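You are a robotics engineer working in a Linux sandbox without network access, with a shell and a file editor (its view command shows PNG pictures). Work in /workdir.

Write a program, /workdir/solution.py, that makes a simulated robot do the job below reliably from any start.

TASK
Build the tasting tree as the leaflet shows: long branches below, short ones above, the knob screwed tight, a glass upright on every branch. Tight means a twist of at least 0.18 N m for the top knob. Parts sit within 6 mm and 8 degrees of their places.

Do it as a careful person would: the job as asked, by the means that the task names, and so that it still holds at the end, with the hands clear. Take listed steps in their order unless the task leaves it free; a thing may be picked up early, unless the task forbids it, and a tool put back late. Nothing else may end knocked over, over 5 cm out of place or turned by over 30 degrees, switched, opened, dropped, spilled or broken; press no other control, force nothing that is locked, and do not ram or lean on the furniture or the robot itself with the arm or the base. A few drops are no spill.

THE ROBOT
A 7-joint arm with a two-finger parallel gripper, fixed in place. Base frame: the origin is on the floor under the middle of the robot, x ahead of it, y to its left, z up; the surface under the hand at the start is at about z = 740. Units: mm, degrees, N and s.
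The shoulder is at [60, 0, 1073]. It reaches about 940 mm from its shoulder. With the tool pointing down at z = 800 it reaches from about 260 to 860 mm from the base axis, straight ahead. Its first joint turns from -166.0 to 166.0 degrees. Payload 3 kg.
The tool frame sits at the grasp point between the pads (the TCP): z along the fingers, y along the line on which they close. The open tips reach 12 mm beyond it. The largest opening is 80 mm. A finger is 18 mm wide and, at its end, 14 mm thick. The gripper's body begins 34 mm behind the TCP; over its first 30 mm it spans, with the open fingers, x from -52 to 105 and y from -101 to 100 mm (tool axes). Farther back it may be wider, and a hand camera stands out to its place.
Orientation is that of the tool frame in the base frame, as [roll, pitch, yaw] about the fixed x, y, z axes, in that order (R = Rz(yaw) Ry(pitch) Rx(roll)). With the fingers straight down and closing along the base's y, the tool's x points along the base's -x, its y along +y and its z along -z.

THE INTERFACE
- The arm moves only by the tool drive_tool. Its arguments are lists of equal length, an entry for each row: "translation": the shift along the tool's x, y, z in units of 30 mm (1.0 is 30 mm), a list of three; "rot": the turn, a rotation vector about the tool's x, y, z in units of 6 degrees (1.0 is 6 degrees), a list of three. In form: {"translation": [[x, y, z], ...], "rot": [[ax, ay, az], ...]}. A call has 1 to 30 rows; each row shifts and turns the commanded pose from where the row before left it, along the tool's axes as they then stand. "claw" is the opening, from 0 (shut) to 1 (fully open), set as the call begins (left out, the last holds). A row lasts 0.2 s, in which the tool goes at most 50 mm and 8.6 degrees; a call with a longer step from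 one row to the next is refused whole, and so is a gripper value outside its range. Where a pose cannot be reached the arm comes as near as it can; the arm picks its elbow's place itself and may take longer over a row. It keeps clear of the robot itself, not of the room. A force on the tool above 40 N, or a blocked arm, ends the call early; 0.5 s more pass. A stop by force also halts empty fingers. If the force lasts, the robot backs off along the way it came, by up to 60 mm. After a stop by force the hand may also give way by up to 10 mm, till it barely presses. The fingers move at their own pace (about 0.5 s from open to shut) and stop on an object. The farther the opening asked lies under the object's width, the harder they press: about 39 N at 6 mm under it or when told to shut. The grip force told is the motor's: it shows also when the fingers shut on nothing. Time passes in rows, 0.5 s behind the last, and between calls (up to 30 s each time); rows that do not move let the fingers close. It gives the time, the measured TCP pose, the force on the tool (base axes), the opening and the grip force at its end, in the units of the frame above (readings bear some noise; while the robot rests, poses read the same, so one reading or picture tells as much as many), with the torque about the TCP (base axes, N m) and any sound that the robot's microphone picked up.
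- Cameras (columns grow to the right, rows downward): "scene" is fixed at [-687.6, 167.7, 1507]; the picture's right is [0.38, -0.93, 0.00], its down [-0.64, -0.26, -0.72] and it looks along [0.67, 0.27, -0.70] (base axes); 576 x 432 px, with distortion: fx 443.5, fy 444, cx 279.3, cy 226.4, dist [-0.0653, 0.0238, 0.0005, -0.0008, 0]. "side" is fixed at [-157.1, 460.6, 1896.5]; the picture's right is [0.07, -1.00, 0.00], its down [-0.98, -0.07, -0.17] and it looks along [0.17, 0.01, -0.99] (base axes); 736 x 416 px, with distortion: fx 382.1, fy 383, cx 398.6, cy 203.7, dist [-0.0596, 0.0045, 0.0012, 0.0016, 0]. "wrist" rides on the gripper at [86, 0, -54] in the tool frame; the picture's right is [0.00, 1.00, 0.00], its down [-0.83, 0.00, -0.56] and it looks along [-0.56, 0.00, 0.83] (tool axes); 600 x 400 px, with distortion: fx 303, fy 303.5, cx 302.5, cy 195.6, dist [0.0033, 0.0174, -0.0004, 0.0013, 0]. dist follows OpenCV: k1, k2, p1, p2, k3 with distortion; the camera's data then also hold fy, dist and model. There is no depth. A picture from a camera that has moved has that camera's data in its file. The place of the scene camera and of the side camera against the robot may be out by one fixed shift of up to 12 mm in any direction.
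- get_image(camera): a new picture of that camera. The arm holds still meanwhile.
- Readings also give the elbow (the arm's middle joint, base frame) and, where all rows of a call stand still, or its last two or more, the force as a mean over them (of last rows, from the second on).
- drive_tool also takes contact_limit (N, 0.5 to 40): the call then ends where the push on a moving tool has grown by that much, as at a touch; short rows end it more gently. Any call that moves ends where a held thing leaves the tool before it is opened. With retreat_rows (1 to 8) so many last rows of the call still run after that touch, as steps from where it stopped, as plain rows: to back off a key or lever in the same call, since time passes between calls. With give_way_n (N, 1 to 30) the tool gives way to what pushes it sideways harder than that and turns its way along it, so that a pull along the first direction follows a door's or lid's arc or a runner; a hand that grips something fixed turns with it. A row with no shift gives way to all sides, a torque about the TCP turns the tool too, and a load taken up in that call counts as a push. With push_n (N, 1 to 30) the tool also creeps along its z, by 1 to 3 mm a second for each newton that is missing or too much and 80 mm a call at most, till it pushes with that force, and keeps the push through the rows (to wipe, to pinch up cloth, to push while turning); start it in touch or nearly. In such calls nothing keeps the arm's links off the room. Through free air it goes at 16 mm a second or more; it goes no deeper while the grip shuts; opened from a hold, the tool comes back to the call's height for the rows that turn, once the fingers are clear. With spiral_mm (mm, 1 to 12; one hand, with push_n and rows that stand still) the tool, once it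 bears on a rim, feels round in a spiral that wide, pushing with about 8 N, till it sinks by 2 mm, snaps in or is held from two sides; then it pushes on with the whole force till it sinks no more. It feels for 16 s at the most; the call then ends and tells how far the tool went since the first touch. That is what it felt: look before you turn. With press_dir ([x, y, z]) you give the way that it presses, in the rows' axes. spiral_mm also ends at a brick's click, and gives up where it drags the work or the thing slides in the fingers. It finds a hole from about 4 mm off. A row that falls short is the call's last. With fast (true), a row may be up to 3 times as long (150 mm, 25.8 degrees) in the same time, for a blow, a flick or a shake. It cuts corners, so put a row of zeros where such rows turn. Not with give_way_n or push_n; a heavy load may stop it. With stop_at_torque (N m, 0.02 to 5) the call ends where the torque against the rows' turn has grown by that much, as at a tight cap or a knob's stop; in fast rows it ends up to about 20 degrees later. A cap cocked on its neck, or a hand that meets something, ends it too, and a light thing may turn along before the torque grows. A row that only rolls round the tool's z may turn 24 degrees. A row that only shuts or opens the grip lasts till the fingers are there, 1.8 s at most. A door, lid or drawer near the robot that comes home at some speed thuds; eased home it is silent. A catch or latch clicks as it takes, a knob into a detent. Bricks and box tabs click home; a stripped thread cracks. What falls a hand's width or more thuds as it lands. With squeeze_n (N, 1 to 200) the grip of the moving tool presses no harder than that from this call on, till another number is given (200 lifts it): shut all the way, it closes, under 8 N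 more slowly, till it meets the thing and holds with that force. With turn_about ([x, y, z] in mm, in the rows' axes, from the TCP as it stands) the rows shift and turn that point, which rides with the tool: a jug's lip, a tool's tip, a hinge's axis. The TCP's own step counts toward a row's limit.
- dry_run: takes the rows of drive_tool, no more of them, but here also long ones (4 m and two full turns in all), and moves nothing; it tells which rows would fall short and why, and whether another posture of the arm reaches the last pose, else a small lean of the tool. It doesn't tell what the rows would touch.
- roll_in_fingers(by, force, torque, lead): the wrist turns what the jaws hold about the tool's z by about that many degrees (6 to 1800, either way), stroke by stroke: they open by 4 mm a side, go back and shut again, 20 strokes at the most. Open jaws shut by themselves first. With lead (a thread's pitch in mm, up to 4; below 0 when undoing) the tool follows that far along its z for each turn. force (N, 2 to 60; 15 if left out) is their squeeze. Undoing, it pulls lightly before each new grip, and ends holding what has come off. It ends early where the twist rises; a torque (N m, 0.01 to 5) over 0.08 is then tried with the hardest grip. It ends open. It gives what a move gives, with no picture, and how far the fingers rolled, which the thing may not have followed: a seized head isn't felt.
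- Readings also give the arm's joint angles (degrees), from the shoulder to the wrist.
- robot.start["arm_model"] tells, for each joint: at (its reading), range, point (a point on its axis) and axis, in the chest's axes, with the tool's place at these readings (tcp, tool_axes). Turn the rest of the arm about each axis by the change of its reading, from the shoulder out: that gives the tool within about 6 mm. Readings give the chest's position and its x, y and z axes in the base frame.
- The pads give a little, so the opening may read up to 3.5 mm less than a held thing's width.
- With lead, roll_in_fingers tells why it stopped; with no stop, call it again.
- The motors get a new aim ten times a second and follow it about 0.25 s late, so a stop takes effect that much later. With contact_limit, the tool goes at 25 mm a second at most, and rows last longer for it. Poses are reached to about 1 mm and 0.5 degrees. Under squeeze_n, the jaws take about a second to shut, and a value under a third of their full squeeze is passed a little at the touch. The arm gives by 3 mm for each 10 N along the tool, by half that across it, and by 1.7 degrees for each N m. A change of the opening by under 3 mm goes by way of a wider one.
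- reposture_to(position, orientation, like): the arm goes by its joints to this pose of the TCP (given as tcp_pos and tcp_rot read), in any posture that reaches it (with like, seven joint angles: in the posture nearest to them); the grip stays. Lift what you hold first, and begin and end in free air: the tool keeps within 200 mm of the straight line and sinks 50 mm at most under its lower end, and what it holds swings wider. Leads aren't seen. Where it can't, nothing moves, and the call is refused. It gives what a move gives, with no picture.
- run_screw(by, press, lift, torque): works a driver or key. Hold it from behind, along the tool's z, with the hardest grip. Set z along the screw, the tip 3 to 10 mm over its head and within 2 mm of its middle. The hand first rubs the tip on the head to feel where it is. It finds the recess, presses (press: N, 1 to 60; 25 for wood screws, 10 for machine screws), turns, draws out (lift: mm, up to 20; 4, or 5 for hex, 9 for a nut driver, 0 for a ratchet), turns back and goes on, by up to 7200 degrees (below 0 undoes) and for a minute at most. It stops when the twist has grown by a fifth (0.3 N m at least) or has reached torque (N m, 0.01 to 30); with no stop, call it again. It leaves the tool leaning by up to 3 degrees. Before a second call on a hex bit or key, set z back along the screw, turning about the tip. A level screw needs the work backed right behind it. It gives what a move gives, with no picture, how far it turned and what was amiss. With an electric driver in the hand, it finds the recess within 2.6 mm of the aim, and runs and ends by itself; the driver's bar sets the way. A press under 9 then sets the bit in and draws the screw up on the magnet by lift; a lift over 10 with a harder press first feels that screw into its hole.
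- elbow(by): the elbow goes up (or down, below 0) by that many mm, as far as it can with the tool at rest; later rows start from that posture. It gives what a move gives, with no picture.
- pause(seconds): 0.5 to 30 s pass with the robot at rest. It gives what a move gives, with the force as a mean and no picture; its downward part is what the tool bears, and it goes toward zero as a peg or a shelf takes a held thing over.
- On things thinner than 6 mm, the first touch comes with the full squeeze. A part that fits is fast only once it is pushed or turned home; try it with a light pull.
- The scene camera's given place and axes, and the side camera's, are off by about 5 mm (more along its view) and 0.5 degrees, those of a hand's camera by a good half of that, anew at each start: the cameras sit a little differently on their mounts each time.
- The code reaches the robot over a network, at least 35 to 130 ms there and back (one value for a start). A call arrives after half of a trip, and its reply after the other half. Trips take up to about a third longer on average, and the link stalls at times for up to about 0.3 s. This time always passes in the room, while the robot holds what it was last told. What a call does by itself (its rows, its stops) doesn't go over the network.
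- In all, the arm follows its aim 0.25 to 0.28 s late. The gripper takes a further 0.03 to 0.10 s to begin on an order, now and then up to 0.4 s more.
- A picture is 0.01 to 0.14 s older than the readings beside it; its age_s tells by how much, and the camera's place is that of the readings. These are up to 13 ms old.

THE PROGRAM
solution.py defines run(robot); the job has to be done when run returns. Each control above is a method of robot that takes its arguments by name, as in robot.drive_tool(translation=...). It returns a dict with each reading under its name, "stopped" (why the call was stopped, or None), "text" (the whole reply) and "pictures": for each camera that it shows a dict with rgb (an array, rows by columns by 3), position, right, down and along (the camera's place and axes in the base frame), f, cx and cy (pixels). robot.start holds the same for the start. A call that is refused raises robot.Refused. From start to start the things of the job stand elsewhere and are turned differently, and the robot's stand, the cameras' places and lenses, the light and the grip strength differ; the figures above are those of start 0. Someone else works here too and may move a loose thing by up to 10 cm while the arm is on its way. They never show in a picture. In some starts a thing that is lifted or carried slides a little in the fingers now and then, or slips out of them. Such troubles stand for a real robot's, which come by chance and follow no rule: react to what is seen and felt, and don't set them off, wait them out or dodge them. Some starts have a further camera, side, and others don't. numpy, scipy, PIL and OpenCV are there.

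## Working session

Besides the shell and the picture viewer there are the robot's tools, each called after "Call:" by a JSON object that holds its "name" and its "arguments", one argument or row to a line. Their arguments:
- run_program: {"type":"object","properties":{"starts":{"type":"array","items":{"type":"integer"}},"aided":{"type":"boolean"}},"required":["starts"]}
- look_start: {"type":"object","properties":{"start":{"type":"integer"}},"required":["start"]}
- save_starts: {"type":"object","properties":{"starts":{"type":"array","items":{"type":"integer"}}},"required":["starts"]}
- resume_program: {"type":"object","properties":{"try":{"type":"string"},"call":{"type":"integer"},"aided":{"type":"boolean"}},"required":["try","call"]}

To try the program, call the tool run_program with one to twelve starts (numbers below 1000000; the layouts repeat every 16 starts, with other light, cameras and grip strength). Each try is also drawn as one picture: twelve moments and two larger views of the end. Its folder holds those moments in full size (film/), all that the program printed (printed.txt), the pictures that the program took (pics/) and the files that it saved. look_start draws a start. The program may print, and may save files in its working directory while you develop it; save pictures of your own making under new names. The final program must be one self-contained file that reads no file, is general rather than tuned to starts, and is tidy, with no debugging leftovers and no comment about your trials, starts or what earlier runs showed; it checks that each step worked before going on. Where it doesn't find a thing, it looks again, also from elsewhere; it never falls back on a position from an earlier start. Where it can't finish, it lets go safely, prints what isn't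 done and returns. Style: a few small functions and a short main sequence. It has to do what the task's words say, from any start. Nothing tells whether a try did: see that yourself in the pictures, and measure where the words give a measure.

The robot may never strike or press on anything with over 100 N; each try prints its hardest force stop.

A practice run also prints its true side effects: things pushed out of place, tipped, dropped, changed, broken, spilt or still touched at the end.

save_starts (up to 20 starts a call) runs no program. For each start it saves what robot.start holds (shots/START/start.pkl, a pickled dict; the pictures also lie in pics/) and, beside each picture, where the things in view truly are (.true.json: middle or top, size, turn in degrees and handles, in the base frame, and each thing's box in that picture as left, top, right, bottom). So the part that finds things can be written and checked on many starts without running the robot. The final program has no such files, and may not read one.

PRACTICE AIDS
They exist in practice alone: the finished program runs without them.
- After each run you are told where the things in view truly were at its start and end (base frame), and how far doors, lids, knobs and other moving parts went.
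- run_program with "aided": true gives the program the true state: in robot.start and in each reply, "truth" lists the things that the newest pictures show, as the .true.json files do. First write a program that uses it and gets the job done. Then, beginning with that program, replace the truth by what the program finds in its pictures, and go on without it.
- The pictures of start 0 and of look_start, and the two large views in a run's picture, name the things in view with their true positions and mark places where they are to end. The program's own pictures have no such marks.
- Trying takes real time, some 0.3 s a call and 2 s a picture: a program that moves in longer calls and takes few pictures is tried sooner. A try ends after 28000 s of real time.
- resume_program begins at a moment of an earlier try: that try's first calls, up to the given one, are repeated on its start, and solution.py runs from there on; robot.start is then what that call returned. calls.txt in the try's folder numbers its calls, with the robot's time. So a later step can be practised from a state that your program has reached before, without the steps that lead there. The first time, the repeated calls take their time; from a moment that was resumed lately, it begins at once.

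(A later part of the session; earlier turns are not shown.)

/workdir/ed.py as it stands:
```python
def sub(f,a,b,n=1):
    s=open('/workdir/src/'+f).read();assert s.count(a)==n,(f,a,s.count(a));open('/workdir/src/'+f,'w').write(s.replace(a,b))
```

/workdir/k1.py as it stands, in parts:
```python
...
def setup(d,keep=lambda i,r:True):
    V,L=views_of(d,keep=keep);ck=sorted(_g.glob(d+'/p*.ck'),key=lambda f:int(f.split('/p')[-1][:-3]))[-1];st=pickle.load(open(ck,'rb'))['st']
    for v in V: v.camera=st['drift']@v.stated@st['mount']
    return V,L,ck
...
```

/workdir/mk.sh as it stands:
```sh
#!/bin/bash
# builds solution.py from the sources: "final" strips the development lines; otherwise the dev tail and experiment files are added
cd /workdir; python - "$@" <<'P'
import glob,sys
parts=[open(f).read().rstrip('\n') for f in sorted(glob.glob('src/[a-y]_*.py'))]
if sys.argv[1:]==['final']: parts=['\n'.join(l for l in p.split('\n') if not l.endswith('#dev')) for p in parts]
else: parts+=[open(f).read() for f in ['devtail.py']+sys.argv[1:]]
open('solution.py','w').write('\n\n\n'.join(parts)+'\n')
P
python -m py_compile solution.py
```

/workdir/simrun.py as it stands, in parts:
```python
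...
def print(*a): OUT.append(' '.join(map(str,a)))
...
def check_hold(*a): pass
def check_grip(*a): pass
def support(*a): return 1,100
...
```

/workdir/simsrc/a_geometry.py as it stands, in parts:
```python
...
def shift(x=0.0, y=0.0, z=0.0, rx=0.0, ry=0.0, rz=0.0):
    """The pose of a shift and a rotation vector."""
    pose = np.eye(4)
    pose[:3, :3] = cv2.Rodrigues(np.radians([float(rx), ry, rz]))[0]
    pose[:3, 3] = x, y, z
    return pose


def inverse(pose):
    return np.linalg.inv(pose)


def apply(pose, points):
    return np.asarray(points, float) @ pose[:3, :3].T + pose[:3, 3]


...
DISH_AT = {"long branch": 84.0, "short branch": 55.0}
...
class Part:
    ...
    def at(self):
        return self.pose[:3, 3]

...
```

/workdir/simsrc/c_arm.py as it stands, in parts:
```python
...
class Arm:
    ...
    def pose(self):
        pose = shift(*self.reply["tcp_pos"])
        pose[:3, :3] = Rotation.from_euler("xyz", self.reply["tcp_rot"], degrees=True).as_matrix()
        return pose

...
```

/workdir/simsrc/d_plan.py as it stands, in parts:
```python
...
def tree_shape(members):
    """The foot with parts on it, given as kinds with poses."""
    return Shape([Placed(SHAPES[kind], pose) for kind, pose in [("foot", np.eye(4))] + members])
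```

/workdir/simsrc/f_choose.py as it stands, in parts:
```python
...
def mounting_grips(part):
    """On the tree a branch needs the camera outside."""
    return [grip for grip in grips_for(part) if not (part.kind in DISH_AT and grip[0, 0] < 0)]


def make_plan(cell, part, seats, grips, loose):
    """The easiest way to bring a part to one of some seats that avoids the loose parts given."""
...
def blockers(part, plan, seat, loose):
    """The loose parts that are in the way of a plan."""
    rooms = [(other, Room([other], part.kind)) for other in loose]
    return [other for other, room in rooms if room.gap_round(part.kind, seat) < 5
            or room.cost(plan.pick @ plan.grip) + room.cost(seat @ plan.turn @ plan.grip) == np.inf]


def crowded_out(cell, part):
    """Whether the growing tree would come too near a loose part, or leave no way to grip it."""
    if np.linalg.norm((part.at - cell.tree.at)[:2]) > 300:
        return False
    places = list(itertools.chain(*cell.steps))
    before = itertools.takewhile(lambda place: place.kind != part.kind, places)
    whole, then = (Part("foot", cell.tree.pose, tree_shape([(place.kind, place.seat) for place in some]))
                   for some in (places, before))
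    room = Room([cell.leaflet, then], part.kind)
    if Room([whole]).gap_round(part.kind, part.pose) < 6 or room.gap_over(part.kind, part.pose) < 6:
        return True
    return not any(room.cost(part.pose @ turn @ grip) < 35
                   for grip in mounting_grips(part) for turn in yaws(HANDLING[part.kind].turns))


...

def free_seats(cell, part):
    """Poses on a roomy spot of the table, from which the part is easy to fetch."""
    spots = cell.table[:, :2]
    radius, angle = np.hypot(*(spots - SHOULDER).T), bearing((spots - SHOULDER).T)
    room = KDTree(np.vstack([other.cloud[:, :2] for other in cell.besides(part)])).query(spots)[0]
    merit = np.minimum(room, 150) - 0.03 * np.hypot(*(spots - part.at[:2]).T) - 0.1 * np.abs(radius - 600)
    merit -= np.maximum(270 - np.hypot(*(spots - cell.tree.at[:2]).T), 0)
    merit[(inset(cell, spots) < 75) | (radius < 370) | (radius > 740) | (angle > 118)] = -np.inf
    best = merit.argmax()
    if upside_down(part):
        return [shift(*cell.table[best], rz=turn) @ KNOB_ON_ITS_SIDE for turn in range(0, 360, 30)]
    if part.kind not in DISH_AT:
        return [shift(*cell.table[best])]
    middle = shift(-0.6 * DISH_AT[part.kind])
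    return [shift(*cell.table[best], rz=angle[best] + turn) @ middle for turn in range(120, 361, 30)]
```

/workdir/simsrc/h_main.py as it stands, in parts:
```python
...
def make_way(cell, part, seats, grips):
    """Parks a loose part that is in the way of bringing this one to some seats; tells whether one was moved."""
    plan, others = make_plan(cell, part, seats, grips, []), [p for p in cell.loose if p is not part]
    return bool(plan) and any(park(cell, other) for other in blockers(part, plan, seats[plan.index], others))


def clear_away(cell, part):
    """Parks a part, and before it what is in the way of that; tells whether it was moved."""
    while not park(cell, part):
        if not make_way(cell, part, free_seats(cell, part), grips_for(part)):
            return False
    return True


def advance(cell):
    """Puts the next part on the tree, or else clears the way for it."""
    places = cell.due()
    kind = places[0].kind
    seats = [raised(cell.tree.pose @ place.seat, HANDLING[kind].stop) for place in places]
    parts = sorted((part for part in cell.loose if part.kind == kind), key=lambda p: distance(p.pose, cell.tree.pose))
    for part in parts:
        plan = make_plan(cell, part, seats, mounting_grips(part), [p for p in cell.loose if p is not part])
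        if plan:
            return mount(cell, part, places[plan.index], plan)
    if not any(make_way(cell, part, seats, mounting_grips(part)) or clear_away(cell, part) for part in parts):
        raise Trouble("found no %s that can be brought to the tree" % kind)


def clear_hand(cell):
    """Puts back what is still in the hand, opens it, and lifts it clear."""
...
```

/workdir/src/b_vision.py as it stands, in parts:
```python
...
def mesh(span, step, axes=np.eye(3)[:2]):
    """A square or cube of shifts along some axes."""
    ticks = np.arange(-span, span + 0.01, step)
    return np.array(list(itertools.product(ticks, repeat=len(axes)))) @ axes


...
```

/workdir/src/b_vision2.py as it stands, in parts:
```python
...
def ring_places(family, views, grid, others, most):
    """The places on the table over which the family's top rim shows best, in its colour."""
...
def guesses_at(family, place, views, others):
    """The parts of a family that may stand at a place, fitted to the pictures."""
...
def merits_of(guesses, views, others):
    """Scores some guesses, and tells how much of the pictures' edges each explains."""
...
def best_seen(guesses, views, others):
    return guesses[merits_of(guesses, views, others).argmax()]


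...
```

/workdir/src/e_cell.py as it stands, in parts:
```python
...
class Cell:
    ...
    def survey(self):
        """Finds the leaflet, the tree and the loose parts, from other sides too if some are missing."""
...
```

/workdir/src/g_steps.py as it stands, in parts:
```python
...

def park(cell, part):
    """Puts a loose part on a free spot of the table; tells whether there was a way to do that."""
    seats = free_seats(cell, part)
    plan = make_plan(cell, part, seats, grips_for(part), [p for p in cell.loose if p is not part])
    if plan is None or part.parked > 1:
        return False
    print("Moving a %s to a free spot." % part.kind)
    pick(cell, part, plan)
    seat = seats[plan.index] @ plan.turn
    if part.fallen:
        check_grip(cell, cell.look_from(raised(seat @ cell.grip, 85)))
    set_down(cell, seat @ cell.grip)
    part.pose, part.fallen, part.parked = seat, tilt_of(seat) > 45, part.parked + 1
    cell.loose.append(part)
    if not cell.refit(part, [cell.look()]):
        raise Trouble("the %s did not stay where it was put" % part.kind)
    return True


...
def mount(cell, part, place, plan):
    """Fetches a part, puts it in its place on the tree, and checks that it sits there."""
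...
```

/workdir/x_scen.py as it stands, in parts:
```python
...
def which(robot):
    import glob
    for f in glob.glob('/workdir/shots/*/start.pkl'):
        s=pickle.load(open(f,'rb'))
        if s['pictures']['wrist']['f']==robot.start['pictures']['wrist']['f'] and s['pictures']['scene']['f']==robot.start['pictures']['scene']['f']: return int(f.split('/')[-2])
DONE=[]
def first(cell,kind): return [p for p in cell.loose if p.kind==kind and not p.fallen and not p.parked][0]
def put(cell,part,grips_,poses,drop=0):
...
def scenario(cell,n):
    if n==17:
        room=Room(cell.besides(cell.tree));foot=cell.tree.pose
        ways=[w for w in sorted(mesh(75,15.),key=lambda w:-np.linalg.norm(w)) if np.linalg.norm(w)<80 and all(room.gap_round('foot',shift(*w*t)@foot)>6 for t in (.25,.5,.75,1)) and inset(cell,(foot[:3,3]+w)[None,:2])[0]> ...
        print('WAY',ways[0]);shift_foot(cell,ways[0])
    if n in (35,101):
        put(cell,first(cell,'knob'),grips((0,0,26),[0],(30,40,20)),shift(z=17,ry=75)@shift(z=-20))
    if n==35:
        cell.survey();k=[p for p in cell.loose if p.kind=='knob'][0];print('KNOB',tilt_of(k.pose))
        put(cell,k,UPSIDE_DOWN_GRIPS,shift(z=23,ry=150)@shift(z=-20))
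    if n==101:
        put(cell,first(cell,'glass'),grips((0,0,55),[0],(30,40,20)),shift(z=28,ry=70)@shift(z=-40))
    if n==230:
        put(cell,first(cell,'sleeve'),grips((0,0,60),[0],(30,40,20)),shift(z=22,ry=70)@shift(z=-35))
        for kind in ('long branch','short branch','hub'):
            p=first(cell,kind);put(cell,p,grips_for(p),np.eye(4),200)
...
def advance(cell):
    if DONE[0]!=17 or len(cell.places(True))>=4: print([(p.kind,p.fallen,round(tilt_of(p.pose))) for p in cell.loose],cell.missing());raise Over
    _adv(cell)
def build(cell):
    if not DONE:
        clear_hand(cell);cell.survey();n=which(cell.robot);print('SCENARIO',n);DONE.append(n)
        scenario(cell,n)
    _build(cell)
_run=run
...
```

View /workdir/v/a.png

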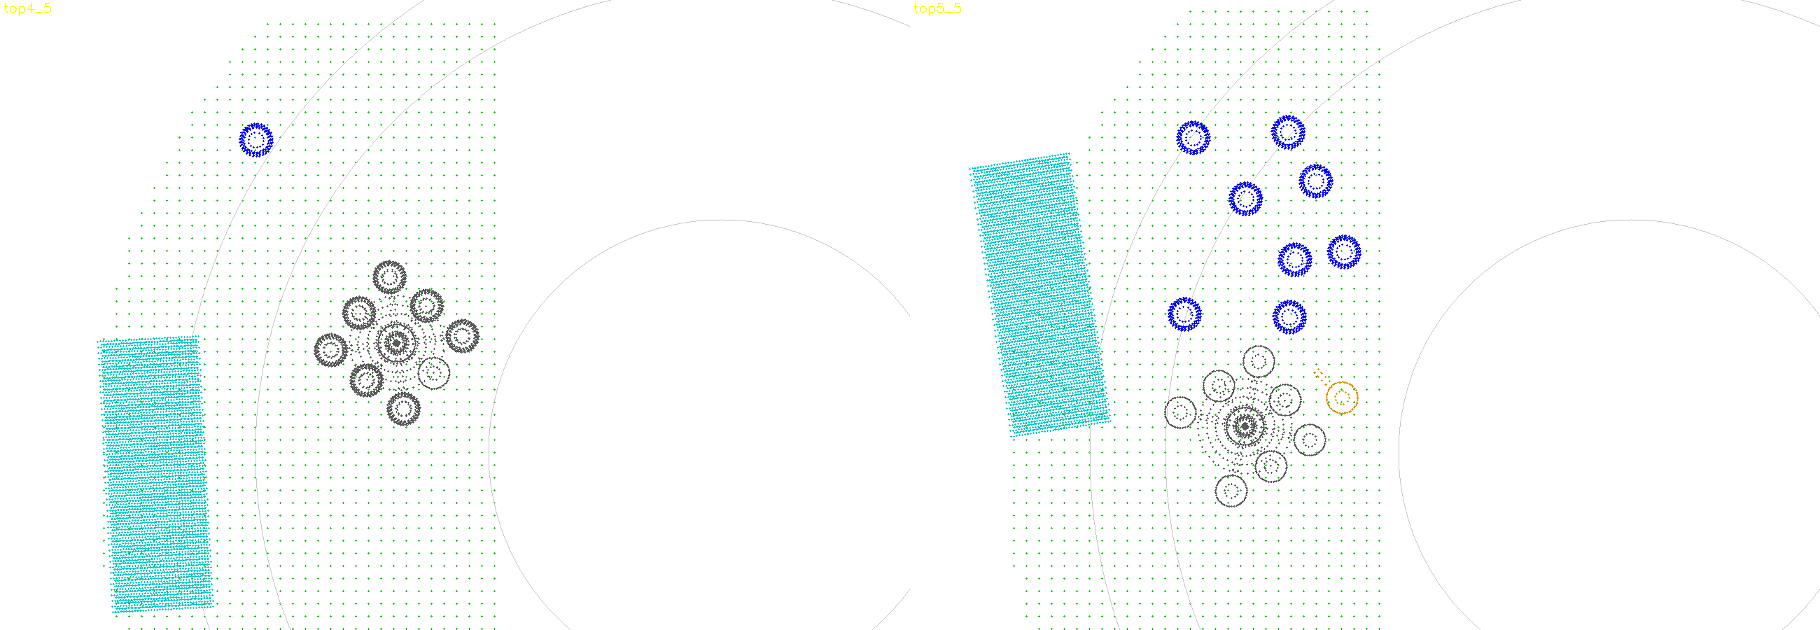

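```bash
cd /workdir; python - <<'E'
from ed import sub
sub('f_choose.py','''def crowded_out(cell, part):
    """Whether the growing tree would come too near a loose part, or leave no way to grip it."""
    if np.linalg.norm((part.at - cell.tree.at)[:2]) > 300:
        return False
    places = list(itertools.chain(*cell.steps))
    before = itertools.takewhile(lambda place: place.kind != part.kind, places)
    whole, then = (Part("foot", cell.tree.pose, tree_shape([(place.kind, place.seat) for place in some]))
                   for some in (places, before))
''','''def crowded_out(cell, part, as_last=False):
    """Whether the tree would come too near a loose part, or leave no way to grip it as first or last of its kind."""
    places = list(itertools.chain(*cell.steps))
    own = [index for index, place in enumerate(places) if place.kind == part.kind]
    whole, then = (Part("foot", cell.tree.pose, tree_shape([(place.kind, place.seat) for place in some]))
                   for some in (places, places[:own[-1] + 1 if as_last else own[0]]))
''')
sub('f_choose.py','''def free_seats(cell, part):
    """Poses on a roomy spot of the table, from which the part is easy to fetch."""''','''def free_seats(cell, part, away_from=()):
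    """Poses on a roomy spot of the table, well away from some points, from which the part is easy to fetch."""''')
sub('f_choose.py','''    merit -= np.maximum(270 - np.hypot(*(spots - cell.tree.at[:2]).T), 0)
''','''    for point in (cell.tree.at, *away_from):
        merit -= np.maximum(270 - np.hypot(*(spots - point[:2]).T), 0)
''')
sub('g_steps.py','''def park(cell, part):''','''def park(cell, part, away_from=()):''')
sub('g_steps.py','seats = free_seats(cell, part)','seats = free_seats(cell, part, away_from)')
sub('h_main.py','''    return bool(plan) and any(park(cell, other) for other in blockers(part, plan, seats[plan.index], others))
''','''    return bool(plan) and any(park(cell, other, (part.at, seats[plan.index][:3, 3]))
                              for other in blockers(part, plan, seats[plan.index], others))
''')
sub('h_main.py','''    for part in parts:
        plan = make_plan(cell, part, seats, mounting_grips(part), [p for p in cell.loose if p is not part])
        if plan:
            return mount(cell, part, places[plan.index], plan)
''','''    urgent = [part for part in parts if len(parts) > 1 and crowded_out(cell, part, as_last=True)]
    if any(clear_away(cell, part) for part in urgent[1:]):
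        return
    for part in sorted(parts, key=lambda part: part not in urgent):
        plan = make_plan(cell, part, seats, mounting_grips(part), [p for p in cell.loose if p is not part])
        if plan:
            mount(cell, part, places[plan.index], plan)
        if plan or part in urgent and clear_away(cell, part):
            return
''')
E
sed -i 's/^def check_grip(\*a): pass/def check_grip(*a): pass\ndef is_other_length(*a): return False/' sim.py; cat freeze.sh; ./freeze.sh; nohup python simrun.py "range(16)" "[0,5]" > v/sim5.txt 2>&1 &
cat > s3.py <<'E'
exec(open('/workdir/k1.py').read().split("if __name__")[0])
import sys
for d in sys.argv[1:]:
    V,L,ck=setup(d,lambda i,r:18<r['gripper_width']<22 and r['tcp_pos'][2]<835);del L;out=[]
    for v in V:
        p=(v.hand@shift(z=60))[:3,3];grid=np.r_[p[:2],740]+mesh(66,3.)
        G=[best_seen(guesses_at('branch',pl,[v],[]),[v],[]) for pl in ring_places('branch',[v],grid,[],2)]
        G=[g for g in G if abs(apply(inverse(g.pose),p)[1])<8 and g.score>.4]
        if not G: out.append('?');continue
        g=G[0];tw=[Part(k,g.pose@shift(DISH_AT[g.kind]-x)) for k,x in DISH_AT.items()];m=merits_of(tw,[v],[])
        out.append('%s%.2f/%.2f'%(g.kind[0],g.score,m.min()/m.max()))
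    print(d,' '.join(out),flush=True)
E
python s3.py runs/031_start17 runs/031_start35 runs/029_start35 runs/029_start230 runs/028_start29 runs/028_start36 runs/027_start25 runs/027_start23
```

```text
#!/bin/bash
# frozen copy of the sources for background simulations
cd /workdir; rm -rf simsrc; cp -r src simsrc; sed 's#/workdir/src/#/workdir/simsrc/#' lib.py > simlib.py; sed 's#/workdir/lib.py#/workdir/simlib.py#' sim.py > simrun.py
runs/031_start17 s0.80/0.85 s0.76/0.81 s0.75/0.78 s0.75/0.84 l0.80/0.84 l0.77/0.85 l0.77/0.86 l0.84/0.86
runs/031_start35 s0.80/0.85 s0.81/0.82 s0.69/0.70 s0.54/0.74
runs/029_start35 s0.81/0.80 s0.74/0.78 l0.78/0.84 l0.75/0.85 l0.76/0.83 l0.77/0.83 s0.75/0.84 s0.77/0.79 s0.81/0.81 s0.76/0.77
runs/029_start230 l0.74/0.86 s0.72/0.96 l0.75/0.82 l0.74/0.84 l0.73/0.77 l0.74/0.82 s0.80/0.80 s0.75/0.76 s0.81/0.79 s0.76/0.77
runs/028_start29 l0.77/0.81 l0.79/0.84 l0.79/0.83 l0.79/0.84 l0.74/0.83 s0.61/0.74 s0.77/0.82 s0.83/0.78 s0.74/0.82
runs/028_start36 l0.78/0.83 l0.79/0.83 l0.83/0.87 l0.78/0.83 s0.79/0.78 s0.77/0.84 s0.79/0.77 s0.74/0.80
runs/027_start25 
runs/027_start23 
```

```bash
cd /workdir; python - <<'E'
s=open('x_scen.py').read()
s=s.replace("    if DONE[0]!=17 or len(cell.places(True))>=4:","    if 0:")
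s=s.replace("    if n==101:\n        put(cell,first(cell,'glass')","    if n==-1:\n        put(cell,first(cell,'glass')")
s=s.replace("        clear_hand(cell);cell.survey();n=which(cell.robot);print('SCENARIO',n);DONE.append(n)\n        scenario(cell,n)","        n=which(cell.robot)\n        if n: clear_hand(cell);cell.survey()\n        print('SCENARIO',n);DONE.append(n);scenario(cell,n)")
open('x_scen.py','w').write(s)
E
./mk.sh x_scen.py; ls shots; du -sh runs; df -h /workdir | tail -1
```

```text
0
1
10
1003
101
11
12
13
14
15
16
17
2
20010
230
3
333333
35
4
4007
5
52
6
7
777777
8
9
912349
2.1G	runs
/dev/vda        252G  3.6G   78G   5% /
```

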